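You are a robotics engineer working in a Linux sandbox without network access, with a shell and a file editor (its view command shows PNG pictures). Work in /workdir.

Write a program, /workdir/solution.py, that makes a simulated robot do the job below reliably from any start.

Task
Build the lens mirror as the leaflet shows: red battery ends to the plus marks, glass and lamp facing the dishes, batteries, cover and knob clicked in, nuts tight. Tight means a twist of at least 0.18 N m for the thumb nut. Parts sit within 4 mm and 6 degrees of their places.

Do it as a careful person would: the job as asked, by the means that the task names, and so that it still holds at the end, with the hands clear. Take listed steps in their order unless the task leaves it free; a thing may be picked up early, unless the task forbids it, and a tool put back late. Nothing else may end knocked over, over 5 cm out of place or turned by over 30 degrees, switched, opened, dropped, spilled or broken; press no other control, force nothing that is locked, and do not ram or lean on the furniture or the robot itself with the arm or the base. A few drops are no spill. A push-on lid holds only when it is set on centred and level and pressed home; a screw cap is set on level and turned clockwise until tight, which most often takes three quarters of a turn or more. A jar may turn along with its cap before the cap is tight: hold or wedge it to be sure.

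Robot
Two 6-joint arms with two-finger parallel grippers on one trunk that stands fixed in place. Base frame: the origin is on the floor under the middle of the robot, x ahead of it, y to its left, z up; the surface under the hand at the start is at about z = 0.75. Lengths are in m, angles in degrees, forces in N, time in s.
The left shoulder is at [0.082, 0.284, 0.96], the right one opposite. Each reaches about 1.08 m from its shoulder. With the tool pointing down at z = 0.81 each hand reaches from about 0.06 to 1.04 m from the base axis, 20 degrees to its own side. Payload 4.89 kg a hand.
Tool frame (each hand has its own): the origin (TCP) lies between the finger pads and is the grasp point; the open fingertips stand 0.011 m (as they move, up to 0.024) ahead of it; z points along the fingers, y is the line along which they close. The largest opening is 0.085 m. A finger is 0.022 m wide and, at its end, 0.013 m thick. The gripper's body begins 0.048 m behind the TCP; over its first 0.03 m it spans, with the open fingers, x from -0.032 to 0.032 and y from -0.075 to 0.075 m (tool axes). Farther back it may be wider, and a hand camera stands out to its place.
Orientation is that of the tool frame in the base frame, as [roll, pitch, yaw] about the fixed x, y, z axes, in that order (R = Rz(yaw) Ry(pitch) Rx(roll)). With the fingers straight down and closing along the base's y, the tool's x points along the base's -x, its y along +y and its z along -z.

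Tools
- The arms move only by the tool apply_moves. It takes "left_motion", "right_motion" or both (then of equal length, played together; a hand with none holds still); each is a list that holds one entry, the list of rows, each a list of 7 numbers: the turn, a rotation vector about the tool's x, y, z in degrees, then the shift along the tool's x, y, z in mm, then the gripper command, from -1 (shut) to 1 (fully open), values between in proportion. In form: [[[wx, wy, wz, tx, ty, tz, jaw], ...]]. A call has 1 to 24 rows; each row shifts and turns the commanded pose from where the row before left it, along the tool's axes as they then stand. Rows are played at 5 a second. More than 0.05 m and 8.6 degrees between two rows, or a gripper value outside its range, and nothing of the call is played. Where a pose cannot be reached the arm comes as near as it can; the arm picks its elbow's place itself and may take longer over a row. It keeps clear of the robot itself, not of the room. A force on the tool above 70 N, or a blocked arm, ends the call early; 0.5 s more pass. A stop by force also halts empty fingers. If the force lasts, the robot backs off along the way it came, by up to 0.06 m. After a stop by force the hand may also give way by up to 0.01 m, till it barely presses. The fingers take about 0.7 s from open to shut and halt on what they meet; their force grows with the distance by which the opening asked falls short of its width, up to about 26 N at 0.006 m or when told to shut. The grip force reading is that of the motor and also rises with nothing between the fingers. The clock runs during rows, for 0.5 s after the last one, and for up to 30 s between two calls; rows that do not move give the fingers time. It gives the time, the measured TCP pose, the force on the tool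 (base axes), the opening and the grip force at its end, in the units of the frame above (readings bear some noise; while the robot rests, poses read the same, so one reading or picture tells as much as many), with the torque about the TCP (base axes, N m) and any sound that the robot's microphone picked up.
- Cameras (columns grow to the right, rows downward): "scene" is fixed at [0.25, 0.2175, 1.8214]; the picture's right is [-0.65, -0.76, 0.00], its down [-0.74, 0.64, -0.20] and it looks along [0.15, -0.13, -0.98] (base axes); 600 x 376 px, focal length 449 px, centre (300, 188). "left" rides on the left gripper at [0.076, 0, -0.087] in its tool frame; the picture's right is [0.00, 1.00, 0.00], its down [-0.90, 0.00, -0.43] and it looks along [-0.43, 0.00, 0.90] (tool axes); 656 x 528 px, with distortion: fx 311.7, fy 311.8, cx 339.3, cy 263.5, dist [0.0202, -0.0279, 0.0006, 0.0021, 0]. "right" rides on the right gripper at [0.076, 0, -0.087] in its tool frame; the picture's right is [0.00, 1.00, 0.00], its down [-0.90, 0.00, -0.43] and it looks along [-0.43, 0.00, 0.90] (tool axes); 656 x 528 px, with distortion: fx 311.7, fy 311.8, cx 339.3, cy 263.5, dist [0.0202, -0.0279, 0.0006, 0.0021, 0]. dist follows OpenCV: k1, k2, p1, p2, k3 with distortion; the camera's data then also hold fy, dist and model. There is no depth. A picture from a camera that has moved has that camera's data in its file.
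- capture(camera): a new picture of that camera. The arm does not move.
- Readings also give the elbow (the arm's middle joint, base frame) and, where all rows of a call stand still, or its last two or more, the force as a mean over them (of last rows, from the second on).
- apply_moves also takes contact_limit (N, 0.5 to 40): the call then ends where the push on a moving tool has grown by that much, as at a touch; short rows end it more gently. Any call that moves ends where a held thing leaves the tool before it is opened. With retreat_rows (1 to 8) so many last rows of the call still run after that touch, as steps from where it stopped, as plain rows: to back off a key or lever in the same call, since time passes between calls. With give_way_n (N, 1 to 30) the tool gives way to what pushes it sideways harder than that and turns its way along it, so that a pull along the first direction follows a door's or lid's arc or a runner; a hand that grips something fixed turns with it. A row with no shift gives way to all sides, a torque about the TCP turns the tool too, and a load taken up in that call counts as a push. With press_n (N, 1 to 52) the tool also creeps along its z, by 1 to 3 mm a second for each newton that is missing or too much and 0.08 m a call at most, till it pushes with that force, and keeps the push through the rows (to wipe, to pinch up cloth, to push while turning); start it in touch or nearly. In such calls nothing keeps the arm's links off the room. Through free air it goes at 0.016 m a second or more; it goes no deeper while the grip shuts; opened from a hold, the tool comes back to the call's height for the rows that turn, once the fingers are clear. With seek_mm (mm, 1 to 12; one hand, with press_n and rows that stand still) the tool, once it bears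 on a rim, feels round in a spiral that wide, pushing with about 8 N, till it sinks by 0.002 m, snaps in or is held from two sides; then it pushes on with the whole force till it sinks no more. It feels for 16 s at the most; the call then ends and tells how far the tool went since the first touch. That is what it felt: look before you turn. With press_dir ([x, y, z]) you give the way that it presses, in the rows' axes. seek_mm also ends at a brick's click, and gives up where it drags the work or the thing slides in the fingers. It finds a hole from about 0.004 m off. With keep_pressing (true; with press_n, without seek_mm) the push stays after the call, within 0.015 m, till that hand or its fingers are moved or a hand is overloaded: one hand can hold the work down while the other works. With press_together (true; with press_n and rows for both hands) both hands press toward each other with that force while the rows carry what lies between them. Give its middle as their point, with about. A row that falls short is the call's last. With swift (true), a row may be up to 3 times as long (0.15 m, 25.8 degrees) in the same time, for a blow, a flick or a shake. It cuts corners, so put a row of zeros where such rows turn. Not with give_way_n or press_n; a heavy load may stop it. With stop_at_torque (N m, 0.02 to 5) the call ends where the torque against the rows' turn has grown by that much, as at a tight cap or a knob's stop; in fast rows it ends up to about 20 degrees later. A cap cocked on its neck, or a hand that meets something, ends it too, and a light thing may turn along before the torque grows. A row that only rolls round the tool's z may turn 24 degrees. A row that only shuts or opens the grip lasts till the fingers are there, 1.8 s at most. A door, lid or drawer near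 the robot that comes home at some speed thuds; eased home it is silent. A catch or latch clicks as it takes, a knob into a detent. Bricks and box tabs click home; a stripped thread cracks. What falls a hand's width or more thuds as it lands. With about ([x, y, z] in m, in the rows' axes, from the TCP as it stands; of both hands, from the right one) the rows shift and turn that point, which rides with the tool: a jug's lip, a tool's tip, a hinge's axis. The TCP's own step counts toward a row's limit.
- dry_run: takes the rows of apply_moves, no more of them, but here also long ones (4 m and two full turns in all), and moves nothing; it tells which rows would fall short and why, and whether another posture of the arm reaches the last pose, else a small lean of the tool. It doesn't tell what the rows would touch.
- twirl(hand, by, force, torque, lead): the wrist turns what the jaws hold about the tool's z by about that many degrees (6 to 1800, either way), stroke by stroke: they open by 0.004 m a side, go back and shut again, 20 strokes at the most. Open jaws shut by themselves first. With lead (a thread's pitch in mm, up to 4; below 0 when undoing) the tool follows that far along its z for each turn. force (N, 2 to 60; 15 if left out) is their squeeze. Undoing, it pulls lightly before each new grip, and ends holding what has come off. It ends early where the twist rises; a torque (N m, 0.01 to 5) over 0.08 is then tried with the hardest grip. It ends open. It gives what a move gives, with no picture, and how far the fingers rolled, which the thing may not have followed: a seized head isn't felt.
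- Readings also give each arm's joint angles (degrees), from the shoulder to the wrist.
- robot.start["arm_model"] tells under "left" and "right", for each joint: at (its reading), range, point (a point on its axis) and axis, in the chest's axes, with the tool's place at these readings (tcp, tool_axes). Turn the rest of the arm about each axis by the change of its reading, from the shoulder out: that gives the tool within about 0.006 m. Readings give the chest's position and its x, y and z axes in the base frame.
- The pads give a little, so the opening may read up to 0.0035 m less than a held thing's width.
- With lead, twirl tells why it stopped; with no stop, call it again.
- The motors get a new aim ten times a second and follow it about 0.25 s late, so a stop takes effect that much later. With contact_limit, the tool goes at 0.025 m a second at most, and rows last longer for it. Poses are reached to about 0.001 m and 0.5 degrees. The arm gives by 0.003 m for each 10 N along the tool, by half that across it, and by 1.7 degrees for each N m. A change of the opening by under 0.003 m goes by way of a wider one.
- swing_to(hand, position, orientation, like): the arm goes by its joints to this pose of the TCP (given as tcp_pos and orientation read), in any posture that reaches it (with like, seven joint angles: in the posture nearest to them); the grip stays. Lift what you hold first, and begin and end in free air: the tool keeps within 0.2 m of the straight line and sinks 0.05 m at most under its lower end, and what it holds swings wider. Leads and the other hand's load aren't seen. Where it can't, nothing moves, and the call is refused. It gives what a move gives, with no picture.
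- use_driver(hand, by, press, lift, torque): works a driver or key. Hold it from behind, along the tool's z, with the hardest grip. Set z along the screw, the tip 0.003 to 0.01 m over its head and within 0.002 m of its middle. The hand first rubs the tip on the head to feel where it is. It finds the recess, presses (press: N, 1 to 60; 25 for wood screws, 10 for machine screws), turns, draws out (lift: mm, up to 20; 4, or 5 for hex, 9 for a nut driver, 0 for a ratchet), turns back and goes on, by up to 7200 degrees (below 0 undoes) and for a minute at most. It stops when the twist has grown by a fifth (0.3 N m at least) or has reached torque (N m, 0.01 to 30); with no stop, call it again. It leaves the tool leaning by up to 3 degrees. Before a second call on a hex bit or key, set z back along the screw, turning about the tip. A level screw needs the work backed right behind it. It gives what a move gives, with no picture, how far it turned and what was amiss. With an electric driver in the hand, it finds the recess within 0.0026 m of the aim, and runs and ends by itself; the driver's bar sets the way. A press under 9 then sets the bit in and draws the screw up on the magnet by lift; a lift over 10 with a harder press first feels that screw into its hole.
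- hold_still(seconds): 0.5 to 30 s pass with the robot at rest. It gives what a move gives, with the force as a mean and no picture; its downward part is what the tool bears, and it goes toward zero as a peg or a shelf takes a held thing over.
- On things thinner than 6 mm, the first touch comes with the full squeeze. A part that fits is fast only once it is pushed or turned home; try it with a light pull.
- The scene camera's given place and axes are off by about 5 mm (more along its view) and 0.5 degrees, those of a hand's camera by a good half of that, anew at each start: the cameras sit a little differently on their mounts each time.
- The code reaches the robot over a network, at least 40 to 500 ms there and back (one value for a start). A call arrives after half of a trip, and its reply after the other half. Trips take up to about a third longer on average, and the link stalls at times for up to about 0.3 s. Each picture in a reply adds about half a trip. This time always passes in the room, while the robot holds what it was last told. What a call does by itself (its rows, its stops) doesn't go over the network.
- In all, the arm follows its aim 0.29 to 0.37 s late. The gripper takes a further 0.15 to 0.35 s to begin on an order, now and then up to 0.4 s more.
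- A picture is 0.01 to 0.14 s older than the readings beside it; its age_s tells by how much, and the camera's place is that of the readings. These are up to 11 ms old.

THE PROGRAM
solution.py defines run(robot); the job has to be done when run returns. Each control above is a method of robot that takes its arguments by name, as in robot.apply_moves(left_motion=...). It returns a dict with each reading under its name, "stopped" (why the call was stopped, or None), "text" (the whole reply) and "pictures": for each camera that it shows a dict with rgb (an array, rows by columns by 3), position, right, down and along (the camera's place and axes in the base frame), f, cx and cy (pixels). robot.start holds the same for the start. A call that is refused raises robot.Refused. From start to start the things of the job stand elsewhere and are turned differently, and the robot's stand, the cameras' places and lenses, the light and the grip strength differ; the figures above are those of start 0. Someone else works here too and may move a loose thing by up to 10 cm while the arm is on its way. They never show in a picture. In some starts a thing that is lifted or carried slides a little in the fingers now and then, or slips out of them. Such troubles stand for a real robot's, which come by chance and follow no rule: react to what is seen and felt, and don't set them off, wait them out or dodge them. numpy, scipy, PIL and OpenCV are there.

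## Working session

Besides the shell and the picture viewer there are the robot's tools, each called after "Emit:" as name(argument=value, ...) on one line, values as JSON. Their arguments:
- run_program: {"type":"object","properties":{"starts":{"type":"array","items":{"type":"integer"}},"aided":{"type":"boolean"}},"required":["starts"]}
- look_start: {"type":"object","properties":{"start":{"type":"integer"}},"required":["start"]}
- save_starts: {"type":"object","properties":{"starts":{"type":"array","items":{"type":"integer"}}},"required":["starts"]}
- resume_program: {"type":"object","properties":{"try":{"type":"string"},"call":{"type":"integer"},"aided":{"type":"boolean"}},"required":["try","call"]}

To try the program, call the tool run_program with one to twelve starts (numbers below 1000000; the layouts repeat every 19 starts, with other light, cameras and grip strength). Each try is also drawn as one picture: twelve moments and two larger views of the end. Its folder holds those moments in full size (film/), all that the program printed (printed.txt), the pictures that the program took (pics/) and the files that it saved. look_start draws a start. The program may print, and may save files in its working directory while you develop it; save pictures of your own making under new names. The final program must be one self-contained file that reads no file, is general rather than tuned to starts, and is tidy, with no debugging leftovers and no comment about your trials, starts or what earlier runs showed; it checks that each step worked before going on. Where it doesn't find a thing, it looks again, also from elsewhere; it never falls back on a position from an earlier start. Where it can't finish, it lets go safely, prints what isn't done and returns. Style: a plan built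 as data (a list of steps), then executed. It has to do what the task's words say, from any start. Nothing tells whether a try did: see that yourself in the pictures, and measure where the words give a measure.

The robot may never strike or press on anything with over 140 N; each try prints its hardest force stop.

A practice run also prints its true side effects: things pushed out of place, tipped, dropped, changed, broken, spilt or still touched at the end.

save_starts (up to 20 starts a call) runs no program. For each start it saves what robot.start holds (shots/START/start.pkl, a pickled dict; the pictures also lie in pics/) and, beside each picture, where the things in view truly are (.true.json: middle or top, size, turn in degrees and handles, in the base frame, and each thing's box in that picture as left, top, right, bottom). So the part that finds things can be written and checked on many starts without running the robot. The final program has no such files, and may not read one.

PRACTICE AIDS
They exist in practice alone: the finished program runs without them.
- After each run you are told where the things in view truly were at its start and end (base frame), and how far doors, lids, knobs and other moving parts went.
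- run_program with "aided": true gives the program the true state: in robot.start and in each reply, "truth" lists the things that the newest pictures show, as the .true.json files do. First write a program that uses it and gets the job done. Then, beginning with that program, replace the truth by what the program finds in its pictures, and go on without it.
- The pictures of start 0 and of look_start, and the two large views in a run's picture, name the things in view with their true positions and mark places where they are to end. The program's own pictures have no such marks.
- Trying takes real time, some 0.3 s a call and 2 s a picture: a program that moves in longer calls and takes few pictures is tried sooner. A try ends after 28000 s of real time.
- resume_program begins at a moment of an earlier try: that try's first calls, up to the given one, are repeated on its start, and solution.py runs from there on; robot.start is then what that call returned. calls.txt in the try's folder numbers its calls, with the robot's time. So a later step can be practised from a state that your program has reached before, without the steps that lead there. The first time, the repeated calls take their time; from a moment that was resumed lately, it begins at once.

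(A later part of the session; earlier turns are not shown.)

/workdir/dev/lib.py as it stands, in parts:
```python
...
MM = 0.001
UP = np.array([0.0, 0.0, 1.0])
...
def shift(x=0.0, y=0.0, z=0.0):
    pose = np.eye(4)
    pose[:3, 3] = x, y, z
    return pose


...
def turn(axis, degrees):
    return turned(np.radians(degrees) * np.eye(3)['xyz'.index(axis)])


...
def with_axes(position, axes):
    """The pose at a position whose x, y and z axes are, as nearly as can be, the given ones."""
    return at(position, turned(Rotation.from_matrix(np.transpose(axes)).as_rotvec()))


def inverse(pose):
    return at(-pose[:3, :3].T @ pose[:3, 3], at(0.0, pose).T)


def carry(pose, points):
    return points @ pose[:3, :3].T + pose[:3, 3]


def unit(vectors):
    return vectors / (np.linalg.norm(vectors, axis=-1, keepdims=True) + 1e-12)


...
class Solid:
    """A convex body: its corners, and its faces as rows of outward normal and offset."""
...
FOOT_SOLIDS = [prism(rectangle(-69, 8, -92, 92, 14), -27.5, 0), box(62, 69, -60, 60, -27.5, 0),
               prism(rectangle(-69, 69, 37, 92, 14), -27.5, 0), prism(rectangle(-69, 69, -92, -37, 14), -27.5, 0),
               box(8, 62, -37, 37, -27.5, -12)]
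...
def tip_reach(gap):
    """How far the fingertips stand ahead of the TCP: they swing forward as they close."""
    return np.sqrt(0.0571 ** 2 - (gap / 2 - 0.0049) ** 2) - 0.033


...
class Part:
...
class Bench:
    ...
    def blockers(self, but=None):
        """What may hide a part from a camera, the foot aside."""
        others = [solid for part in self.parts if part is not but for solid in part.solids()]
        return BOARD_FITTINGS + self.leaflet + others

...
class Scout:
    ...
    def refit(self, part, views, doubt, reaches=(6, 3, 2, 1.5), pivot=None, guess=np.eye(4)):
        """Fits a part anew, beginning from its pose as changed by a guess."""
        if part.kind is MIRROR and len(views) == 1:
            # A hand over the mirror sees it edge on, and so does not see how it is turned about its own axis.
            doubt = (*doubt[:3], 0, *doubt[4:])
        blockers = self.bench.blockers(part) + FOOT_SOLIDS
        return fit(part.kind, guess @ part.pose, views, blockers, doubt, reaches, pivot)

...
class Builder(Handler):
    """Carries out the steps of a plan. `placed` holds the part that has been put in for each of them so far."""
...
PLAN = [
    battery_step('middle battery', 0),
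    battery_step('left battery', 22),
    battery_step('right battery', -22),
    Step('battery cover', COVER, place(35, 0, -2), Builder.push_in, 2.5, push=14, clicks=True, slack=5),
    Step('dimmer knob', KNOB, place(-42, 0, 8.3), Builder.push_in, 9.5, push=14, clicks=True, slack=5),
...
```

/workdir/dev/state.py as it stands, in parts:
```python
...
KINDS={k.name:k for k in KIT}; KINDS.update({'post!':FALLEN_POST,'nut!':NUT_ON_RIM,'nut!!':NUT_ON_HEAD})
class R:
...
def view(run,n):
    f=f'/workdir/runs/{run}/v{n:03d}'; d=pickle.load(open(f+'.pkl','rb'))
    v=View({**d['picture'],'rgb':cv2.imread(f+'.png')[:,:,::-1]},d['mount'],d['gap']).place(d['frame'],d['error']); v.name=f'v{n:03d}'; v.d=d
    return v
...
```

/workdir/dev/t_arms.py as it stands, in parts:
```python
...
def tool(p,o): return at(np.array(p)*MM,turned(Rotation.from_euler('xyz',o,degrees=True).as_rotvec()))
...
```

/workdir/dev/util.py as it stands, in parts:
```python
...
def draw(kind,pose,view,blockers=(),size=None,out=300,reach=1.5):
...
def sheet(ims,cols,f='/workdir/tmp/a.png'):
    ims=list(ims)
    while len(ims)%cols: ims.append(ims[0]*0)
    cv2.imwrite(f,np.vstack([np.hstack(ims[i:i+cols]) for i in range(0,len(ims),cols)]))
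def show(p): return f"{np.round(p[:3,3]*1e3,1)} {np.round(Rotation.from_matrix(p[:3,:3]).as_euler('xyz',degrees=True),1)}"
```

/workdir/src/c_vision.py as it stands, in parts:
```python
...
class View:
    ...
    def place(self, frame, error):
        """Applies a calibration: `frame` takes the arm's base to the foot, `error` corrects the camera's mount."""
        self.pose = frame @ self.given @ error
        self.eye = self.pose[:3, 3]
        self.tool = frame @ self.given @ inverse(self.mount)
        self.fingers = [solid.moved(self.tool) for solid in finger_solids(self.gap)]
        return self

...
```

View /workdir/runs/020_start51/film.png

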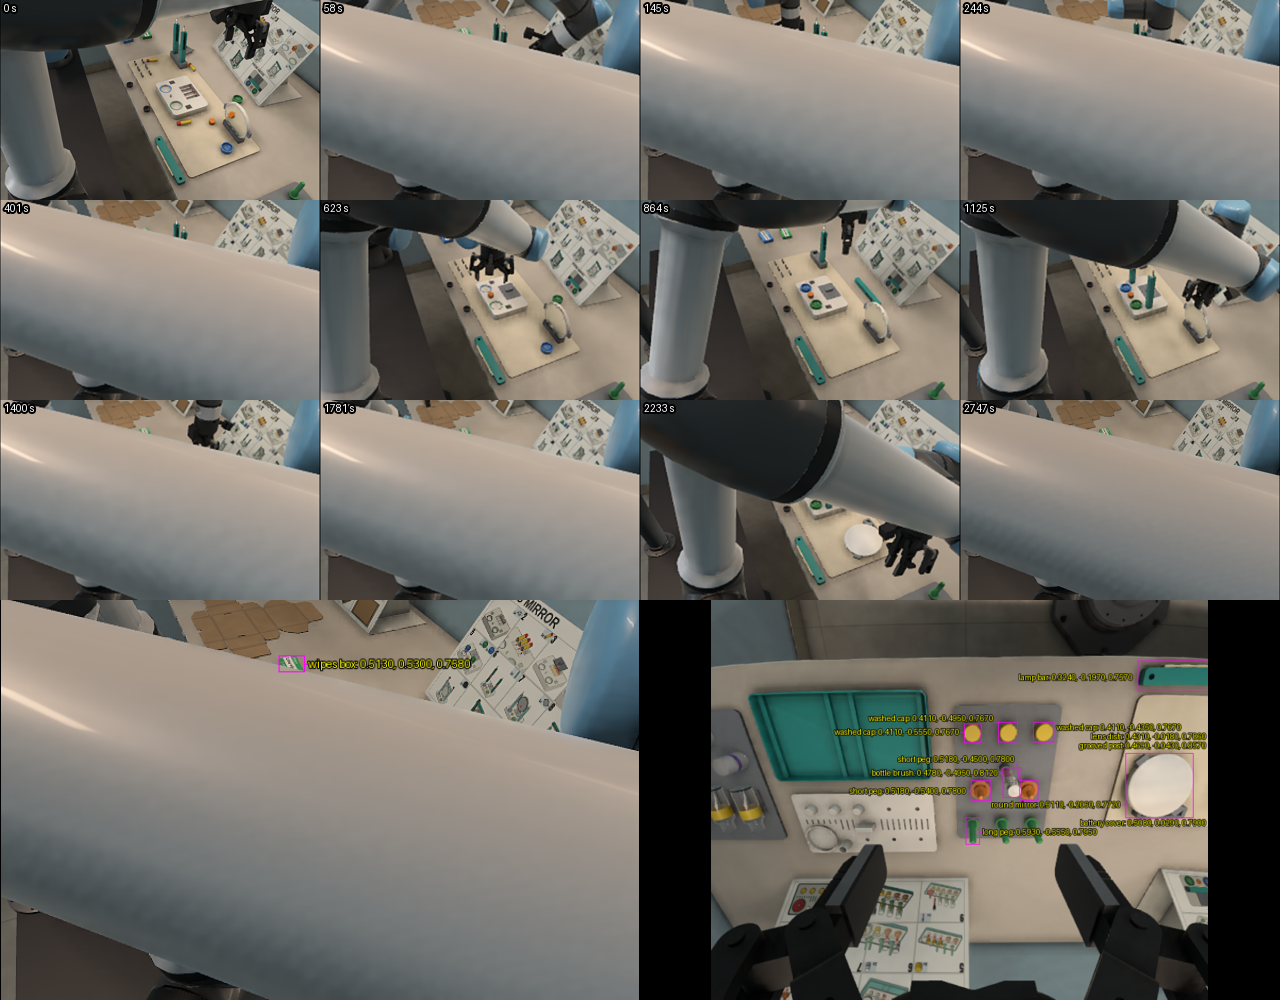

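```bash
cd /workdir; python - <<'E'
import cv2,numpy as np
r='runs/020_start51/'
im=[cv2.imread(r+f'v{n:03d}.png') for n in (79,80,81,82)]
cv2.imwrite('tmp/m51.png',np.vstack([np.hstack(im[:2]),np.hstack(im[2:])]))
E
cat dev/state.py; cat dev/t_held.py; grep -h -A3 "LIFTED mirror" runs/020_start*/trace.txt | grep "apply" | cut -c1-170
```

```text
"""Restores the program's state from a traced run."""
from util import *
KINDS={k.name:k for k in KIT}; KINDS.update({'post!':FALLEN_POST,'nut!':NUT_ON_RIM,'nut!!':NUT_ON_HEAD})
class R:
    Refused=KeyError
    def __init__(s,n): s.start=pickle.load(open(f'/workdir/shots/{n%19}/start.pkl','rb'))
def view(run,n):
    f=f'/workdir/runs/{run}/v{n:03d}'; d=pickle.load(open(f+'.pkl','rb'))
    v=View({**d['picture'],'rgb':cv2.imread(f+'.png')[:,:,::-1]},d['mount'],d['gap']).place(d['frame'],d['error']); v.name=f'v{n:03d}'; v.d=d
    return v
def last(run): return max(int(f[-7:-4]) for f in glob.glob(f'/workdir/runs/{run}/v*.pkl'))
def restore(run,n=None):
    n=n or last(run); b=Builder(R(int(run.split('start')[1])),PLAN)
    for i in range(1,n+1):
        d=pickle.load(open(f'/workdir/runs/{run}/v{i:03d}.pkl','rb'))
        a=[a for a in b.arms if a.side==d['side']][0]; a.frame,a.camera_error=d['frame'],d['error']
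    for a in b.arms:
        if abs(a.frame[0,3]-d['frame'][0,3])>0.003: a.frame=d['frame']
    b.bench.parts=[Part(KINDS[k],p,bl) for k,p,bl in d['parts']]; b.bench.leaflet=[Solid(*l) for l in d['leaflets']]
    return b
from state import *
import re
def test(run,n,verbose=True):
    v=view(run,n); d=v.d
    if not d['held']: return
    b=Builder(R(0),PLAN)
    b.bench.parts=[Part(KINDS[k],p,bl) for k,p,bl in d['parts']]; b.bench.leaflet=[Solid(*l) for l in d['leaflets']]
    part=b.bench.parts[d['held'][0]]; part.pose=v.tool@inverse(d['held'][1])
    t=time.time(); f=b.fit_held(part,v)
    print(run,n,part.kind.name,round(f.share,2),f.seen,'moved',show(at((f.pose-part.pose)[:3,3],f.pose@inverse(part.pose))),round(time.time()-t,1),flush=True)
    return draw(part.kind,f.pose,v,b.bench.blockers(part)+FOOT_SOLIDS,out=400)
if __name__=='__main__':
    sheet([test(sys.argv[1],int(n)) for n in sys.argv[2:]],4)
[494 916]    . r apply 10  [76.1, -0.8, 117.3] [-180.0, 0.2, -90.2] f [-0.2, -0.3, -1.4] tz -0.03 top 13 gap 0.012 
[496 925]    . r apply 16  [-4.1, -0.6, 216.5] [-180.0, 0.2, -90.2] f [1.1, -0.6, -2.0] tz 0.03 top 133 gap 0.012 
[550 1014]    . r apply 10  [76.0, 0.0, 116.7] [180.0, 0.4, -90.2] f [0.3, -0.1, -1.7] tz 0.0 top 13 gap 0.0119 
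[552 1023]    . r apply 16  [-3.8, 3.7, 217.0] [179.9, 0.0, -89.8] f [0.3, 0.0, -0.8] tz -0.01 top 132 gap 0.0119 
[453 898]    . r apply 10  [75.4, -0.1, 115.0] [179.9, -0.1, -90.0] f [-0.8, 0.7, -1.8] tz 0.03 top 13 gap 0.0122 
[455 907]    . r apply 16  [-3.9, 2.8, 217.4] [180.0, -0.1, -90.0] f [-1.2, -0.7, -1.6] tz 0.01 top 132 gap 0.0122 
[460 828]    . r apply 10  [78.2, 0.5, 116.5] [-179.9, 0.0, -89.7] f [0.0, -0.6, -1.3] tz -0.02 top 13 gap 0.0118 
[462 836]    . r apply 16  [-3.5, -0.4, 215.6] [-179.9, 0.0, -89.7] f [0.4, 0.3, -0.6] tz -0.02 top 132 gap 0.0118 
[513 893]    . r apply 10  [77.4, 0.2, 117.6] [180.0, -0.2, -90.2] f [0.0, 0.6, -1.5] tz 0.03 top 13 gap 0.0122 
[515 902]    . r apply 16  [-4.1, -1.0, 216.6] [-179.9, -0.2, -89.7] f [0.5, 0.1, -0.3] tz 0.0 top 133 gap 0.0122 
[517 1013]    . r apply 10  [76.5, -0.1, 116.9] [-180.0, 0.5, -90.1] f [0.4, -0.1, -1.6] tz 0.02 top 13 gap 0.0119 
[519 1022]    . r apply 16  [-3.1, -0.7, 216.9] [180.0, 0.0, -90.1] f [-0.6, -0.4, -1.8] tz -0.01 top 133 gap 0.0119 
[496 921]    . r apply 10  [73.9, -1.0, 115.6] [179.9, 0.1, -90.0] f [0.4, -0.4, -2.0] tz 0.03 top 13 gap 0.0123 
[498 929]    . r apply 16  [-4.5, -0.3, 219.1] [-179.9, -0.2, -90.4] f [0.3, 0.3, -2.4] tz -0.03 top 132 gap 0.0123 
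[486 852]    . r apply 10  [75.6, 0.7, 117.4] [-179.9, 0.2, -89.8] f [-0.1, 0.8, -2.1] tz 0.0 top 13 gap 0.0121 
[488 861]    . r apply 16  [-3.0, -0.8, 216.9] [180.0, 0.0, -89.8] f [0.5, -0.3, -1.3] tz 0.01 top 132 gap 0.0121 
[561 1144]    . r apply 10  [76.2, -0.4, 117.6] [-179.4, 0.0, -89.9] f [2.0, -1.0, -1.1] tz 0.11 top 13 gap 0.0118 
[563 1153]    . r apply 16  [-1.7, 0.5, 217.8] [179.7, 0.0, -90.2] f [3.7, 0.6, -0.3] tz 0.22 top 133 gap 0.0123 
[492 909]    . r apply 10  [74.5, 0.1, 116.6] [179.8, 0.1, -89.8] f [0.1, -0.4, -1.4] tz -0.03 top 13 gap 0.0118 
[494 918]    . r apply 16  [-2.8, 0.4, 216.7] [179.9, 0.1, -90.3] f [0.6, 0.2, -1.9] tz -0.01 top 132 gap 0.0118 
[472 923]    . r apply 10  [75.4, -1.4, 117.4] [-179.9, 0.1, -89.9] f [-0.1, -0.6, -2.8] tz 0.02 top 13 gap 0.012 
[474 932]    . r apply 16  [-2.8, 0.1, 214.9] [179.7, -0.3, -90.4] f [-0.4, -0.2, -1.8] tz 0.0 top 133 gap 0.012 
[467 807]    . r apply 10  [73.9, 0.8, 118.5] [179.6, -0.1, -89.4] f [-0.2, 0.7, -1.8] tz -0.04 top 13 gap 0.0118 
[469 816]    . r apply 16  [-5.3, 0.7, 216.9] [-179.9, -0.2, -89.5] f [0.0, 0.5, -2.3] tz 0.0 top 134 gap 0.0118 
```

View /workdir/tmp/m51.png

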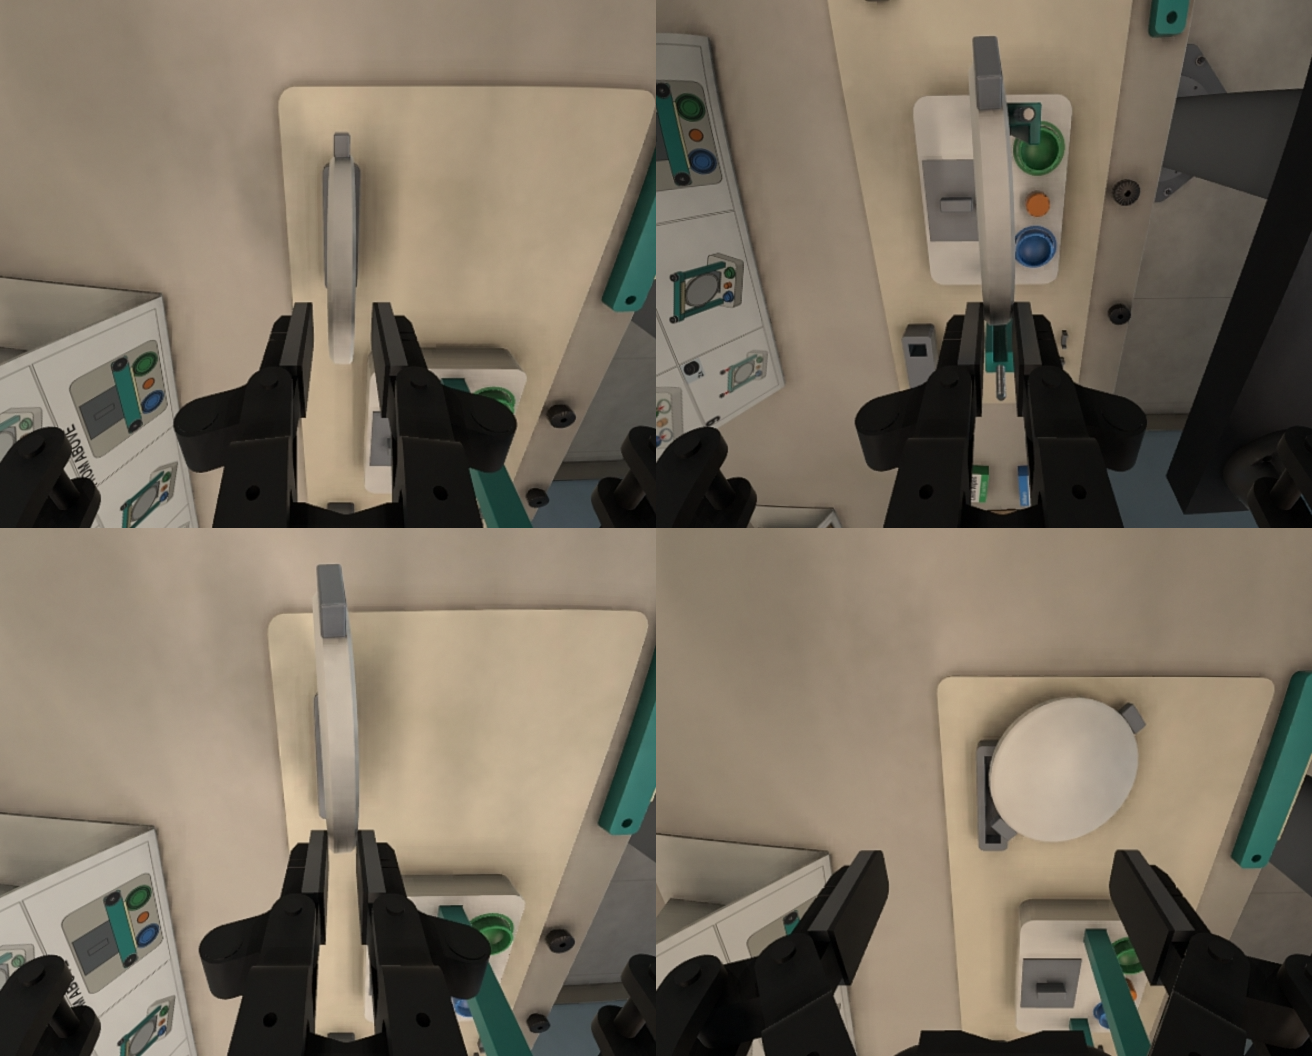

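```bash
cd /workdir; cat src/b1_parts.py; cat src/b2_hand.py; cat dev/util.py
```

```text
# ---------------------------------------------------------------------------------------------------------------
# The kit. Sizes are in mm; each part's frame lies as the foot's does once the part is built in: x points from
# the dishes to the batteries, z up, and the foot's origin is the middle of its top.
# ---------------------------------------------------------------------------------------------------------------

ALONG_X = turn('y', 90)
ALONG_Y = turn('x', -90)
HALF_TURN = turn('z', 180)
EITHER_WAY = (np.eye(4), HALF_TURN)
SPINS = tuple(turn('z', angle) for angle in range(0, 360, 15))
BOARD_TOP, TABLE_TOP = -27.5 * MM, -33.5 * MM


@dataclass
class Grip:
    """A way to hold a part from above, closing along its y (or its x), with the fingertips at the height `tips`.

    The hand may slide across the line of closing, lean about it (degrees) and stay a little higher.
    """
    width: float
    tips: float
    along_x: bool = False
    middle: float = 0.0
    slides: tuple = (0,)
    leans: tuple = (0, 12, -12, 24, -24, 36, -36, 48, -48)
    lifts: tuple = (0, 1.5, 3)
    builds: bool = True


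@dataclass(eq=False)
class Kind:
    """A kind of part, as the cameras and the fingers meet it.

    body: its solids, each with the tone (see View.tone) in which it stands out, or None if it does not.
    marks: closed lines on it, each with the tone that is stronger inside of it.
    grips: the ways to hold it. Those that do not build only serve to lay it somewhere else.
    twins: the turns about z that leave it the same.
    rolls: whether it is round about x.
    lookalikes: the turns about z by which it may be mistaken at first sight.
    tell: a tone, and points of which one has it; they help to tell the part from its lookalikes.
    racks: the places in which it stands on the board, if it does not lie about.
    righted: for a part that has fallen over, its proper kind, and the pose in that one's frame in which it is let go.
    details: marks that show only from close by.
    """
    name: str
    body: list
    marks: list = field(default_factory=list)
    grips: list = field(default_factory=list)
    twins: tuple = (np.eye(4),)
    rolls: bool = False
    lookalikes: tuple = (np.eye(4),)
    tell: tuple = ()
    racks: tuple = ()
    righted: tuple = ()
    details: tuple = ()

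    @property
    def proper(self):
        """The kind that it is when it has not fallen over."""
        return self.righted[0] if self.righted else self

    def solids(self, pose):
        return [solid.moved(pose) for solid, _ in self.body]

    def corners(self, pose=np.eye(4)):
        return carry(pose, np.vstack([solid.corners for solid, _ in self.body]))

    def skin(self):
        return np.vstack([solid.skin(6 * MM) for solid, _ in self.body])

    def upright(self, pose):
        """The same pose, with the z axis of a part that rolls turned as far up as it goes."""
        return pose @ turn('x', np.degrees(np.arctan2(-pose[2, 1], pose[2, 2]))) if self.rolls else pose


def place(x, y, z, yaw=0):
    return shift(x * MM, y * MM, z * MM) @ turn('z', yaw)


def dish(colour):
    return Kind(f'{colour} dish', [(prism(circle(18.7), -7.6, 7.4), colour)], [(loop(circle(16.6), 7.4), 'dark')],
                [Grip(38, -0.5)], SPINS)


FOOT_SOLIDS = [prism(rectangle(-69, 8, -92, 92, 14), -27.5, 0), box(62, 69, -60, 60, -27.5, 0),
               prism(rectangle(-69, 69, 37, 92, 14), -27.5, 0), prism(rectangle(-69, 69, -92, -37, 14), -27.5, 0),
               box(8, 62, -37, 37, -27.5, -12)]
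FOOT = Kind('foot', [(prism(rectangle(-69, 69, -92, 92, 14), -27.5, 0), None)],
            [(loop(circle(23.4, -42, 48), 0), 'blue'), (loop(circle(23.4, -42, -48), 0), 'teal'),
             (loop(rectangle(-14.3, 6.3, 62.7, 81.3), 0), 'dark'),
             (loop(rectangle(-14.3, 6.3, -81.3, -62.7), 0), 'dark'),
             (loop(rectangle(7.9, 62, -37.1, 37.1), 0), 'dark')])
BATTERY = Kind('battery', [(prism(circle(6.8, sides=32), -24, 24, ALONG_X), 'warm')],
               [(loop(circle(6.85, sides=32), 11.7, ALONG_X), 'any')],
               [Grip(14, -3.5, slides=(0, 6, -6, 12, -12), lifts=(0, 1.5)),
                Grip(14, -3.5, slides=(18, -18, 24, -24), lifts=(0, 1.5), builds=False),
                Grip(50, -3.5, along_x=True, slides=(0, 6, -6), builds=False)],
               rolls=True, lookalikes=EITHER_WAY, tell=('red', (18, 0, 0)))
COVER = Kind('cover', [(box(-30, 30, -40, 40, 2.3, 4), 'grey'), (box(-15, 15, -5.5, 5.5, 4, 15.2), None),
                       (box(-26, 26, -36, 36, 0, 2.3), None)],
             [(loop(rectangle(-14.7, 14.7, -5.3, 5.3), 15.2), 'light')],
             [Grip(12, 6.5), Grip(30, 6.5, along_x=True)], EITHER_WAY)
KNOB = Kind('knob', [(prism(circle(10.9), -7.2, 6.4), 'warm')], [], [Grip(22, -3.5)], SPINS)
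BLUE_DISH, GREEN_DISH = dish('blue'), dish('green')
POST = Kind('post', [(prism(rectangle(-10, 10, -9, 9, 1.8), 0, 161.5), 'teal'),
                     (prism(circle(3, 0, 4, 12), 161.5, 187), None)],
            [(loop(rectangle(-4.5, 4.5, -161.5, -85), -9, ALONG_Y), 'dark')],
            [Grip(20, 125, along_x=True, leans=(0, 12, -12))],
            lookalikes=EITHER_WAY, racks=(place(95, 185, -23.5), place(95, 255, -23.5)))
MIRROR = Kind('mirror', [(prism(circle(59.4, sides=72), -5.8, 5.8, ALONG_X), 'any'),
                         (box(-4, 4, 59.4, 70, -10.4, 10.4), 'dark'), (box(-4, 4, -70, -59.4, -10.4, 10.4), 'dark')],
              [(loop(circle(54, sides=72), -5.8, ALONG_X), 'any')],
              [Grip(12, 21, along_x=True, leans=(0, 12, -12))],
              lookalikes=EITHER_WAY, racks=(place(95, -212, 35.7),))
BAR = Kind('lamp bar', [(prism(rectangle(-13, 13, -88, 88, 6), -6.8, 6.7), 'teal'),
                        (box(-16.8, -13, -57.2, 57.2, -5, 4.4), 'light')],
           [(loop(circle(4.3, 0, y), 6.7), 'dark') for y in (-76, 76)],
           [Grip(30, -4.5, along_x=True, middle=-2, slides=(0, 15, -15, 30, -30), lifts=(0, 1.5, 3, 4.5, 6)),
            Grip(30, -3, along_x=True, middle=-2, slides=(45, -45, 60, -60), builds=False)],
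           lookalikes=EITHER_WAY, tell=('warm', (-15, 0, 2)))
NUT = Kind('nut', [(prism(circle(12.8), -3, 6.4), 'dark'), (prism(circle(8, sides=16), -7, -3), None)],
           [(loop(circle(3.2), 6.4), 'dark')], [Grip(25.5, -3.5)], SPINS, details=((loop(circle(12.6), 6.4), 'any'),))

# Parts that have slipped from the fingers and fallen over. The hand leans far to take them, and far the other way
# to set them down. A nut that lies on its head is turned only so far that it topples on to its collar.
X_UP = turn('y', -90)
FALLEN_POST = Kind('post', [(prism(rectangle(-9.5, 9.5, -9.5, 9.5, 1.8), -80.7, 80.7, ALONG_X), 'teal'),
                            (prism(circle(7, sides=8), 80.7, 106.2, ALONG_X), None)], [],
                   [Grip(19, -8, slides=(10, -5, 25), leans=(48, 36, 60)),
                    Grip(19, -11, slides=(60,), leans=(90, 78, 66)),
                    Grip(19, -7, slides=(0, 20, -20, 40, -40), builds=False)],
                   lookalikes=EITHER_WAY, tell=('dark', (95, 4, 0), (95, -4, 0), (95, 0, 4), (95, 0, -4)),
                   righted=(POST, place(0, 0, 80.7) @ X_UP))
NUT_ON_RIM = Kind('nut', [(prism(circle(12.8), -3, 6.4, ALONG_X), 'dark'),
                          (prism(circle(8, sides=16), -7, -3, ALONG_X), 'dark')], [],
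                  [Grip(25.5, -11, slides=(10.5,), leans=(50, 56)), Grip(25.5, -6, slides=(2,), builds=False)],
                  rolls=True, lookalikes=(np.eye(4), place(3.4, 0, 0, 180)), righted=(NUT, X_UP))
NUT_ON_HEAD = Kind('nut', [NUT.body[0], (prism(circle(8, sides=16), 6.4, 10.4), None)], [],
                   [Grip(25.5, -1.5, slides=(-2,), leans=(-48, -44)), Grip(25.5, -1, builds=False)], SPINS,
                   righted=(NUT, place(0, 0, 15.5) @ turn('y', 108)))

BOARD = box(-118, 138, -308, 308, -33.5, -27.5)
TABLE = box(-1000, 1000, -1500, 1500, -100, -33.5)
LEAFLET_AT_NEAREST = box(0, 20, -400, 400, 0, 310, place(200, 0, -33.5) @ turn('y', 26))
KNOB_SHAFT = prism(circle(3, -42, 0, 12), 0, 10)
BOARD_FITTINGS = [prism(rectangle(77, 113, 164, 276, 4), -27.5, -2),
                  prism(rectangle(82, 108, -260, -164, 4), -27.5, -9.5),
                  *(box(x - 3, x + 3, y - 11, y + 11, -27.5, -17) for x in (-89, -53) for y in (187, 231, 275))]


def ground(points):
    """The height of the foot, the board or the table under the points."""
    solids = FOOT_SOLIDS + [BOARD]
    over = [((points[..., :2] > solid.low[:2]) & (points[..., :2] < solid.high[:2])).all(-1) for solid in solids]
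    return np.select(over, [solid.high[2] for solid in solids], TABLE_TOP)


# ---------------------------------------------------------------------------------------------------------------
# The hand's shape, in the tool frame
# ---------------------------------------------------------------------------------------------------------------

WIDEST = 85 * MM
POINTING_DOWN = turn('y', 180)
LINK_RADIUS = 65 * MM
BODY = [box(-24, 24, -30, 30, -70, -48), prism(circle(38, sides=16), -200, -70),
        box(-53, -28, -19, 19, -119, -82), box(36, 97, -17, 17, -125, -83)]


def tip_reach(gap):
    """How far the fingertips stand ahead of the TCP: they swing forward as they close."""
    return np.sqrt(0.0571 ** 2 - (gap / 2 - 0.0049) ** 2) - 0.033


def finger_solids(gap):
    """Both fingers (pad, knuckle, inner and outer link), and the palm."""
    half, tip = gap / 2 / MM, tip_reach(gap) / MM
    solids = []
    for side in (1, -1):
        solids += [box(-11, 11, side * half, side * (half + 13), tip - 38, tip),
                   box(-20, 20, side * (half + 1), side * (half + 32), tip - 60, tip - 36),
                   box(-20, 20, side * 8, side * 60, -95, tip - 60),
                   box(-20, 20, side * 58, side * 75, -93, -33)]
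    return solids + [box(-32, 32, -42, 42, -110, -66)]


@functools.cache
def hand_balls(gap):
    """Points on the hand, and the room that each needs: little at the fingertips, more further up."""
    solids = finger_solids(gap)[:-1] + BODY
    points = np.vstack([solid.skin(5 * MM if solid.high[2] > -0.02 else 9 * MM) for solid in solids])
    return points, np.interp(tip_reach(gap) - points[:, 2], [0.015, 0.06, 0.1], [0.0, 3 * MM, 6 * MM])


def holds(kind):
    """All the ways to hold a kind of part: (the grip, the tool's pose in the part's frame, how awkward it is)."""
    spins = SPINS if kind.twins is SPINS else EITHER_WAY
    for rank, grip in enumerate(kind.grips):
        for lean, slide, spin, lift in itertools.product(grip.leans, grip.slides, spins, grip.lifts):
            dip = 11 * np.sin(np.radians(lean))
            tips = place(slide - dip, 0, grip.tips + lift + abs(dip)) @ turn('y', lean) @ POINTING_DOWN
            tool = place(grip.middle, 0, 0, 90 * grip.along_x) @ spin @ tips @ shift(z=-tip_reach(grip.width * MM))
            yield grip, tool, 0.4 * rank + (lean / 24) ** 2 + 0.025 * abs(lean) + 0.02 * abs(slide) + lift


import pickle,glob,os,time,sys
from lib import *
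np.set_printoptions(suppress=True,linewidth=200)
MOUNT=shift(0.076, 0, -0.087) @ turn('y', -25.5) @ turn('z', 90)
def loadview(f,cal=None):
    r=pickle.load(open(f,'rb')); side=list(r['pictures'])[0]
    gap=r['last'][side+'_finger_gap'] if 'last' in r else 0.085
    v=View(r['pictures'][side],MOUNT,gap); v.side=side; v.truth=r.get('truth'); v.name=os.path.basename(f)[:-4]; v.last=r.get('last')
    if cal: v.place(*cal[side])
    return v
def draw(kind,pose,view,blockers=(),size=None,out=300,reach=1.5):
    px=view.project(kind.corners(pose)); c=(px.min(0)+px.max(0))/2; h=size or (px.max(0)-px.min(0)).max()/2*1.25+5
    k=out/(2*h); M=np.array([[k,0,out/2-k*c[0]],[0,k,out/2-k*c[1]]])
    im=cv2.warpAffine(view.pixels,M,(out,out),flags=cv2.INTER_CUBIC)[:,:,::-1].copy()
    s,n,e=match_edges(kind,pose,view,blockers,reach); p=view.project(carry(pose,s))
    for a,b,nn in zip(p,e,n):
        ok=np.isfinite(b[0]) and abs((a-b)@nn)<0.9
        cv2.circle(im,tuple(np.round(M@np.r_[a,1]).astype(int)),1,(255,255,255) if ok else (255,0,255),-1)
    cv2.putText(im,getattr(view,'name',''),(2,12),0,0.4,(0,255,255),1)
    return im
def sheet(ims,cols,f='/workdir/tmp/a.png'):
    ims=list(ims)
    while len(ims)%cols: ims.append(ims[0]*0)
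    cv2.imwrite(f,np.vstack([np.hstack(ims[i:i+cols]) for i in range(0,len(ims),cols)]))
def show(p): return f"{np.round(p[:3,3]*1e3,1)} {np.round(Rotation.from_matrix(p[:3,:3]).as_euler('xyz',degrees=True),1)}"
```

```bash
cd /workdir; cat src/f_bench.py; sed -n '/^def likeliest/,/^def /p;/^def fit(/,/^def /p' src/c_vision.py
```

```text
# ---------------------------------------------------------------------------------------------------------------
# What stands where, and where the hands have room
# ---------------------------------------------------------------------------------------------------------------

COMFORT = 12 * MM
APPROACH = 45 * MM
NUDGE = 30 * MM
NO_LOAD = np.zeros((0, 3))


@dataclass(eq=False)
class Part:
    kind: Kind
    pose: np.ndarray
    built: bool = False

    def solids(self):
        return self.kind.solids(self.pose)

    def middle(self):
        corners = self.kind.corners(self.pose)
        return (corners.min(0) + corners.max(0)) / 2

    def touches(self, solids, margin):
        points = carry(self.pose, self.kind.skin)
        return len(clearances(points, np.zeros(len(points)), solids, margin)) > 0

    def overlaps(self, other):
        points = carry(self.pose, 0.7 * self.kind.skin + 0.3 * self.kind.skin.mean(0))
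        return any((solid.clearance(points) < 0).any() for solid in other.solids())


@dataclass
class Grasp:
    """How an arm takes a part: `hold` is the tool's pose in the part's frame, `opening` that on the way down."""
    arm: Arm
    part: Part
    grip: Grip
    hold: np.ndarray
    opening: float

    @property
    def let_go(self):
        """The opening that frees the part."""
        return (self.grip.width + 5) * MM

    @property
    def load(self):
        """Points on the held part, in the tool frame."""
        return carry(inverse(self.hold), self.part.kind.skin)

    def firm(self):
        """Whether the shut fingers stand as far apart as they do on the part."""
        return -3.5 * MM < self.arm.gap - self.grip.width * MM < 2.5 * MM


def cheapest_first(options):
    """Sorts pairs of (costs, option) by the sum of the costs, working these out only as far as it has to.

    An option with an infinite cost is left out.
    """
    heap = [(0.0, index, iter(costs), option) for index, (costs, option) in enumerate(options)]
    while heap:
        total, index, costs, option = heapq.heappop(heap)
        cost = next(costs, None)
        if cost is None:
            yield option
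        elif np.isfinite(cost):
            heapq.heappush(heap, (total + cost, index, costs, option))


class Bench:
    """The parts and whatever else is in the way, in the foot's frame.

    astray: for each kind of which a part has been lost from sight, that part as it was last.
    seats: for the kind that is being built in, the seats that are still empty.
    failures: the hands and poses with which a part could not be taken.
    """

    def __init__(self):
        self.parts, self.leaflet, self.failures = [], [], []
        self.astray, self.seats = {}, {}

    def loose(self, kind):
        return [part for part in self.parts if part.kind.proper is kind and not part.built]

    def lose(self, part):
        self.parts.remove(part)
        self.astray[part.kind.proper] = part

    def places(self, kind, but=None):
        """The empty racks of a kind; if such a part is astray, also where it stood and the empty seats near there."""
        places, lost = list(kind.racks), self.astray.get(kind)
        if lost:
            places += [seat for seat in self.seats.get(kind, ()) if np.linalg.norm((seat - lost.pose)[:2, 3]) < 60 * MM]
            places += [lost.pose] if lost.kind.racks else []
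        taken = [part.pose for part in self.parts if part.kind is kind and part is not but]
        return [pose for pose in places if all(distance(pose, other) > 10 * MM for other in taken)]

    def blockers(self, but=None):
        """What may hide a part from a camera, the foot aside."""
        others = [solid for part in self.parts if part is not but for solid in part.solids()]
        return BOARD_FITTINGS + self.leaflet + others

    def obstacles(self, but=None):
        """All that a hand has to keep clear of, with the places where a part that is astray may stand.

        Beside the parts stand other people's things, which it stays above.
        """
        maybe = [solid for kind in self.astray for pose in self.places(kind) for solid in kind.solids(pose)]
        sides = []
        for side in (1, -1):
            edge = max([445] + [side * part.middle()[1] / MM + 70 for part in self.parts])
            sides += [box(-250, 400, side * (edge - 25), side * 900, -40, -22),
                      box(-250, 400, side * edge, side * 900, -40, 100)]
        return self.blockers(but) + FOOT_SOLIDS + [TABLE, BOARD, KNOB_SHAFT] + maybe + sides

    @staticmethod
    def gaps(arm, tool, joints, opening, obstacles, load=NO_LOAD):
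        """How near the hand, its load (points in the tool frame) and the forearm come to the obstacles."""
        points, radii = hand_balls(round(opening, 3))
        forearm = carry(arm.frame, arm.links.forearm(joints))
        points, radii = carry(tool, np.r_[points, load]), np.r_[radii, np.zeros(len(load))]
        return np.r_[clearances(points, radii, obstacles, COMFORT),
                     clearances(forearm, np.full(len(forearm), LINK_RADIUS), obstacles, COMFORT)]

    def burden(self, arm, tool, opening, obstacles, load=NO_LOAD):
        """How cramped, far out or far round a pose is for an arm; infinite if it is out of reach or has no room."""
        joints = arm.joints_for(tool)
        gaps = self.gaps(arm, tool, joints, opening, obstacles, load) if joints is not None else np.zeros(1)
        if (gaps < 1 * MM).any():
            return np.inf
        failures = sum(side == arm.side and distance(tool, failed) < 0.06 and apart(tool, failed) < 25
                       for side, failed in self.failures)
        stretch = max((60 - joints[2]) / 25, (joints[2] - 145) / 15, 0) ** 2
        return (4 * (1 - gaps / COMFORT) ** 3).sum() + stretch + abs(joints[-1] - arm.joints[-1]) / 400 + 3 * failures

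    def grasps(self, arms, parts, seats=()):
        """The ways to take one of some parts, the best first: such that it can be set into one of the seats, if any."""
        obstacles = {part: self.obstacles(part) for part in parts}
        known = {}

        def burden(grasp, tool, opening):
            key = grasp.arm, grasp.part, opening, (np.round(tool, 4) + 0.0).tobytes()
            if key not in known:
                known[key] = self.burden(grasp.arm, tool, opening, obstacles[grasp.part])
            return known[key]

        def costs(grasp, awkwardness):
            yield awkwardness + max(-5 * grasp.arm.outward * grasp.part.middle()[1], 0.0)
            for height, weight in ((0.0, 1.0), (APPROACH / 2, 0.1), (APPROACH, 0.1)):
                yield weight * burden(grasp, grasp.part.pose @ raised(grasp.hold, height), grasp.opening)
            if seats:
                yield min(burden(grasp, seat @ grasp.hold, grasp.let_go) for seat in seats)

        options = [(Grasp(arm, part, grip, hold, (grip.width + spare) * MM), awkwardness + narrowness)
                   for part in parts for grip, hold, awkwardness in holds(part.kind) if grip.builds or not seats
                   for arm in arms for spare, narrowness in ((12, 0.0), (6, 1.0))]
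        return cheapest_first((costs(*option), option[0]) for option in options)

    def good_seats(self, grasp, seats, release=0.0):
        """Those of some seats over which the fingers can let go of the held part, the best first."""
        obstacles = self.obstacles(grasp.part)
        burdens = [self.burden(grasp.arm, raised(seat, release) @ grasp.hold, grasp.let_go, obstacles)
                   for seat in seats]
        return cheapest_first(([burden], seat) for burden, seat in zip(burdens, seats))

    def room(self, part, pose):
        """How much room a part at a pose and the hand over it would have; it counts less far from the middle."""
        points = np.r_[carry(pose, part.kind.skin[::3]), [pose[:3, 3] + 0.09 * UP]]
        gaps = clearances(points, np.r_[np.zeros(len(points) - 1), 0.06], self.blockers(part) + FOOT_SOLIDS, 0.03)
        return gaps.min(initial=0.03) - 0.05 * abs(pose[0, 3])

    def free_spots(self, part, righting=False):
        """The poses in which a part can be set down, as it lies or righted: in a rack, or where there is most room.

        A fallen post does not go into a rack, as nobody knows yet on which side its groove is.
        """
        kind, stance = part.kind.righted if righting else (part.kind, np.eye(4))
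        spins = SPINS[::3] if kind.proper.twins is SPINS else EITHER_WAY
        if part.kind.racks:
            return [rack @ spin for rack in self.places(kind, but=part) for spin in spins]
        spots = [place(x, y, 0, yaw) @ raised(stance, BOARD_TOP - kind.corners()[:, 2].min())
                 for x in range(-80, 101, 20) for y in range(-280, 281, 20) for yaw in (0, 90)]
        others = self.blockers(part) + FOOT_SOLIDS
        spots = [spot for spot in spots if (ground(part.kind.corners(spot)) == BOARD_TOP).all()
                 and distance(spot, part.pose) > 30 * MM and not Part(part.kind, spot).touches(others, 4 * MM)]
        spots.sort(key=lambda spot: 0.04 * distance(spot, part.pose) - self.room(part, spot))
        return [at(spot[:3, 3], spin @ spot) for spot in spots[:30:3] for spin in spins]

    def handy_spots(self, arms, part):
        """The free spots for a held part; for one that has fallen over, those from which it could then be righted."""
        spots = self.free_spots(part)
        if not part.kind.righted:
            return spots
        aims, rest = self.free_spots(part, righting=True)[::3], copy.copy(self)
        rest.parts = [other for other in self.parts if other is not part]
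        handy = (spot for spot in spots if any(rest.grasps(arms, [Part(part.kind, spot)], aims)))
        return list(itertools.islice(handy, 10)) or spots

    def pushes(self, part):
        """The ways to push a part just under its top: (the fingertips' place behind it, x ahead; how little it helps).

        A long part that is pushed off its middle swings about its other end. One that stands on edge falls over.
        """
        skin = carry(part.pose, part.kind.skin)
        for way, share, depth in itertools.product(SPINS[::2], (0, 0.3, -0.3), (6 * MM, 3 * MM)):
            local = carry(inverse(way), skin)
            side = share * np.ptp(local[:, 1])
            ahead = local[np.abs(local[:, 1] - local[:, 1].mean() - side) < 15 * MM]
            height = ahead[:, 2].max() - depth
            tips = way @ shift(ahead[ahead[:, 2] > height, 0].min() - 17 * MM, local[:, 1].mean() + side, height)
            pivot = tips @ shift(y=-2 * side)
            move = turned(-UP * NUDGE / (2 * side)) if abs(side) > 25 * MM else shift(NUDGE)
            after = pivot @ move @ inverse(pivot) @ part.pose
            jams = Part(part.kind, after).touches(self.blockers(part) + FOOT_SOLIDS, -4 * MM)
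            topples = abs(way[:3, 0] @ part.pose[:3, 2])
            yield tips, 15 + 5 * jams + abs(share) - 200 * depth - 150 * self.room(part, after) - 6 * topples

    def nudges(self, arms, part):
        """The ways to push a part to where it has more room, the best first: (arm, first pose, last pose)."""
        obstacles, options = self.obstacles(part), []

        def costs(arm, tools, cost):
            yield cost - 2 * arm.outward * part.middle()[1]
            yield from (self.burden(arm, tool, 0.0, obstacles) for tool in tools)

        for (tips, cost), spin, lean, arm in itertools.product(self.pushes(part), SPINS[::6], (0, 30, -30), arms):
            tool = spin @ turn('y', lean) @ POINTING_DOWN @ shift(np.sign(lean) * 11 * MM, 0, -tip_reach(0.0))
            tools = tips @ tool, tips @ shift(NUDGE) @ tool
            options.append((costs(arm, tools, cost + abs(lean) / 30), (arm, *tools)))
        return cheapest_first(options)

    def hoists(self, grasp, goal):
        """The poses near a high goal in which the held part is still low over the bench, the best first."""
        obstacles = self.obstacles(grasp.part)
        low = raised(goal, 13 * MM - carry(goal, grasp.load)[:, 2].min())

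        def costs(tool):
            yield 20 * distance(tool, low) + 3 * distance(tool, grasp.arm.pose) + 10 * max(low[0, 3] - tool[0, 3], 0)
            yield 5 * self.burden(grasp.arm, tool, grasp.grip.width * MM, obstacles, grasp.load)

        tools = [shift(*reach * spin[:2, 0]) @ low for reach in np.arange(0.06, 0.2, 0.02) for spin in SPINS[::2]]
        return cheapest_first((costs(tool), tool) for tool in tools)

    def routes(self, arm, goal, grasp=None):
        """The clear ways to a goal (up, across and down) as the poses of their rows, the lowest first.

        A held part is carried round tall things where it can be, so that it would not fall far.
        """
        start = arm.pose
        obstacles = self.obstacles(grasp and grasp.part)
        load = grasp.load if grasp else NO_LOAD
        gap = grasp.grip.width * MM if grasp else arm.opening

        def passes(tools, joints, margin):
            """The joint angles at the last of some poses; None if one of them is out of reach or cramped."""
            for tool in tools:
                joints = arm.joints_for(tool, joints)
                if joints is None or (self.gaps(arm, tool, joints, gap, obstacles, load) < margin).any():
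                    return None
            return joints

        lowest = np.r_[load, [[0, 0, tip_reach(gap)]]]
        hanging = max(-carry(at(0.0, tool), lowest)[:, 2].min() for tool in (start, goal))
        floor = max(min(start[2, 3], goal[2, 3]), hanging + (12 if grasp else 35) * MM)
        turning = heading(goal @ inverse(start))
        tilt = apart(turn('z', turning) @ start, goal)
        aside = np.cross(UP, unit((goal - start)[:3, 3] * (1, 1, 0)))
        bends = [width * MM * aside for width in ((0, 50, -50, 100, -100, 150, -150) if grasp else (0,))]
        for height in floor + np.arange(0, 0.36, 0.02):
            first, last = (raised(tool, max(height - tool[2, 3], 0.0)) for tool in (start, goal))
            for spin, bend in itertools.product((turning, turning - np.copysign(360, turning)), bends):
                count = int(max((distance(first, last) + np.linalg.norm(bend)) / (15 * MM), (abs(spin) + tilt) / 8)) + 2
                joints = passes(sweep(first, last, np.linspace(0, 1, count), spin, bend), arm.joints, 9 * MM)
                down = sweep(last, goal, np.linspace(0, 1, int(distance(last, goal) / (20 * MM)) + 1, endpoint=False))
                if joints is not None and passes(down, joints, 0.0) is not None:
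                    yield eased(start, first) + eased(first, last, spin, bend) + eased(last, goal)
                    break

    def viewpoints(self, arm, points, others, avoid):
        """The poses from which an arm's camera sees some points past others from a new side, the best first."""
        obstacles = self.obstacles()
        middle = (points.min(0) + points.max(0)) / 2
        near = 0.17 + 0.7 * np.linalg.norm(np.ptp(points, axis=0))

        def costs(camera, awkwardness):
            angles = [angle_between(camera[:3, 2], view.pose[:3, 2]) for view in avoid]
            yield awkwardness + 5 * sum(max(0.0, 1 - angle / 35) for angle in angles)
            yield 5 * np.any([solid.hides(camera[:3, 3], points) for solid in others + [TABLE]], 0).mean()
            yield 5 * self.burden(arm, raised(camera @ inverse(arm.mount), -10 * MM), WIDEST, obstacles)

        options = []
        for yaw, pitch, extra in itertools.product(range(0, 360, 30), (0, 20), (0.0, 0.06, 0.12)):
            camera = turn('z', yaw) @ turn('y', pitch) @ POINTING_DOWN @ arm.mount
            camera = at(middle - (near + extra) * camera[:3, 2], camera)
            options.append((costs(camera, 8 * extra + pitch / 60), camera @ inverse(arm.mount)))
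        return cheapest_first(options)


def likeliest(fits):
    """The first of some fits, unless another leaves clearly less of the part's lines unexplained."""
    first, best = fits[0], max(fits, key=lambda found: found.score)
    return best if best.score > first.score + 10 and 1 - best.share < 0.6 * (1 - first.share) else first


def fit(kind, pose, views, blockers, doubt, reaches=(6, 3, 2, 1.5), pivot=None):
def fit(kind, pose, views, blockers, doubt, reaches=(6, 3, 2, 1.5), pivot=None):
    """Moves a pose until the part's lines lie on the views' edges.

    doubt: how far the pose may be off along (mm) and about (degrees) the axes of the pivot, else of the part.
    """
    scale = np.r_[np.array(doubt[:3]) * MM, np.radians(doubt[3:])] + 1e-9
    pivot = pose if pivot is None else pivot
    local = inverse(pivot) @ pose

    def changed(change):
        return pivot @ at(change[:3], turned(change[3:])) @ local

    def misses(change, matches):
        moved = changed(change)
        return np.concatenate([((view.project(carry(moved, samples)) - edges) * normals).sum(1)
                               for view, (samples, normals, edges) in zip(views, matches)])

    change = np.zeros(6)
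    for reach in reaches:
        matches = [match_edges(kind, changed(change), view, blockers, reach) for view in views]
        base = misses(change, matches)
        found = np.isfinite(base)
        slopes = np.stack([misses(change + nudge, matches) - base for nudge in 1e-5 * np.eye(6)], 1)
        base, slopes = base[found], slopes[found] / 1e-5 * scale
        step = np.zeros(6)
        for softness in np.geomspace(reach, max(0.5, reach / 4), 5):
            weighted = slopes.T * 0.5 / (1 + ((base + slopes @ step) / softness) ** 2) ** 2
            step = np.linalg.solve(weighted @ slopes + np.eye(6), -weighted @ base - change / scale)
        change = change + step * scale
    counts = np.array([len(samples) for samples, _, _ in matches])
    close = np.split(np.abs(misses(change, matches)) < 0.9, np.cumsum(counts)[:-1])
    pose = kind.upright(changed(change)) if pivot is pose else changed(change)
    return Fit(pose, counts, np.array([part.sum() for part in close]))


def calibrate(frame, views, blockers):
```

```bash
cd /workdir/dev; cat > t_swing.py <<'E'
from state import *
run=sys.argv[1]; ims=[]
for n in map(int,sys.argv[2:]):
    v=view(run,n); d=v.d
    b=Builder(R(0),PLAN)
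    b.bench.parts=[Part(KINDS[k],p,bl) for k,p,bl in d['parts']]; b.bench.leaflet=[Solid(*l) for l in d['leaflets']]
    part=b.bench.parts[d['held'][0]]; part.pose=v.tool@inverse(d['held'][1])
    closing=v.tool[:3,1]; level=unit(np.cross(closing,UP)); middle=carry(v.tool,(tip_reach(v.gap)-8*MM)*UP)
    pads=with_axes(middle,[level,closing,np.cross(level,closing)])
    print('pads',show(pads),'part',show(part.pose))
    res=[]
    for swing in range(-60,61,10):
      for drop in range(0,43,6):
       for side in (-20,0,20):
        g=pads@turn('y',swing)@shift(side*MM)@inverse(pads)@place(0,0,-drop)
        f=b.refit(part,[v],(6,0.3,6,0.4,12,0.7),(12,8,5,3,2,1.5),pads,g)
        res.append((f.score,f.share,swing,drop,side,f))
    res.sort(key=lambda r:-r[0])
    for r in res[:8]: print(round(r[0]),round(r[1],2),r[2:5],r[5].seen,show(r[5].pose),'pads in part',np.round(carry(inverse(r[5].pose),middle)*1e3,1))
    ims+=[draw(part.kind,r[5].pose,v,b.bench.blockers(part)+FOOT_SOLIDS,out=450) for r in (res[0],res[5])]
sheet(ims,4)
E
time python t_swing.py 020_start51 80 81; sed -n '/^class Fit/,/^def /p' ../src/c_vision.py
```

```text
pads [ -2.    0.3 201.9] [ 0.2 -0.  89.8] part [ -2.1   0.1 172.9] [ 0.   0.2 -0.2]
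33 0.69 (-40, 6, 20) [87] [ -1.9  34.1 221.9] [73.7  0.2 -0.2] pads in part [  0.2 -28.7  26.8]
28 0.66 (-60, 18, 20) [86] [ -1.8  35.9 225.6] [89.5  0.2 -0.3] pads in part [  0.2 -24.1  35.4]
27 0.66 (-50, 6, 20) [87] [ -1.9  33.9 221.9] [76.9  0.2 -0.3] pads in part [  0.2 -27.2  28.2]
24 0.64 (-60, 12, 20) [86] [ -1.9  34.9 223.9] [85.6  0.2 -0.3] pads in part [  0.2 -24.6  32.8]
23 0.63 (-60, 0, 20) [87] [ -1.8  33.8 221.8] [76.5  0.2 -0.4] pads in part [  0.2 -27.2  28. ]
23 0.63 (-50, 0, 20) [87] [ -1.8  32.6 220.2] [71.6  0.3 -0.4] pads in part [  0.2 -27.6  24.9]
22 0.63 (-60, 24, 20) [86] [ -1.9  35.8 225.6] [92.3  0.2 -0.2] pads in part [  0.2 -22.3  36.4]
18 0.6 (-60, 6, 20) [88] [ -2.   33.6 220.7] [79.3  0.2 -0.2] pads in part [  0.2 -24.7  29.2]
pads [  91.3 -213.1  105.4] [ 0.4 -0.  89.4] part [  91.1 -213.3   76.4] [-0.   0.4 -0.6]
77 0.72 (30, 6, -20) [179] [  91.6 -236.1   70.2] [-14.6   0.2   1. ] pads in part [-0.  13.4 39.9]
66 0.69 (30, 0, -20) [178] [  91.6 -235.7   71.2] [-13.5   0.2   1.1] pads in part [ 0.1 14.  38.5]
39 0.6 (60, 42, 20) [205] [  91.9 -253.9   42.5] [-42.    0.1   1.1] pads in part [  0.  -11.7  74. ]
37 0.72 (-60, 12, 20) [85] [  91.8 -177.7  128.7] [86.2  0.4 -0.7] pads in part [  0.2 -25.6  33.8]
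33 0.69 (-50, 0, 20) [85] [  91.9 -177.7  128.4] [74.   0.5 -0.8] pads in part [  0.2 -31.9  27.7]
29 0.67 (-40, 12, 20) [87] [  91.6 -179.2  125.1] [77.1  0.4 -0.5] pads in part [  0.2 -26.8  28.6]
26 0.65 (-50, 6, 20) [86] [  91.8 -177.2  128.5] [78.4  0.4 -0.8] pads in part [  0.2 -29.9  30.5]
26 0.57 (40, 12, -20) [184] [  91.8 -243.5   67.1] [-20.    0.1   1. ] pads in part [-0.1 15.5 46.4]
class Fit:
    """A fitted pose, with the number of model points in view and of those that lie on an edge, for each view."""
    pose: np.ndarray
    seen: np.ndarray
    matched: np.ndarray

    @property
    def share(self):
        return self.matched.sum() / max(self.seen.sum(), 25)

    @property
    def score(self):
        return 2 * self.matched.sum() - self.seen.sum()


def likeliest(fits):
real	0m44.882s
user	0m44.795s
sys	0m0.143s
```

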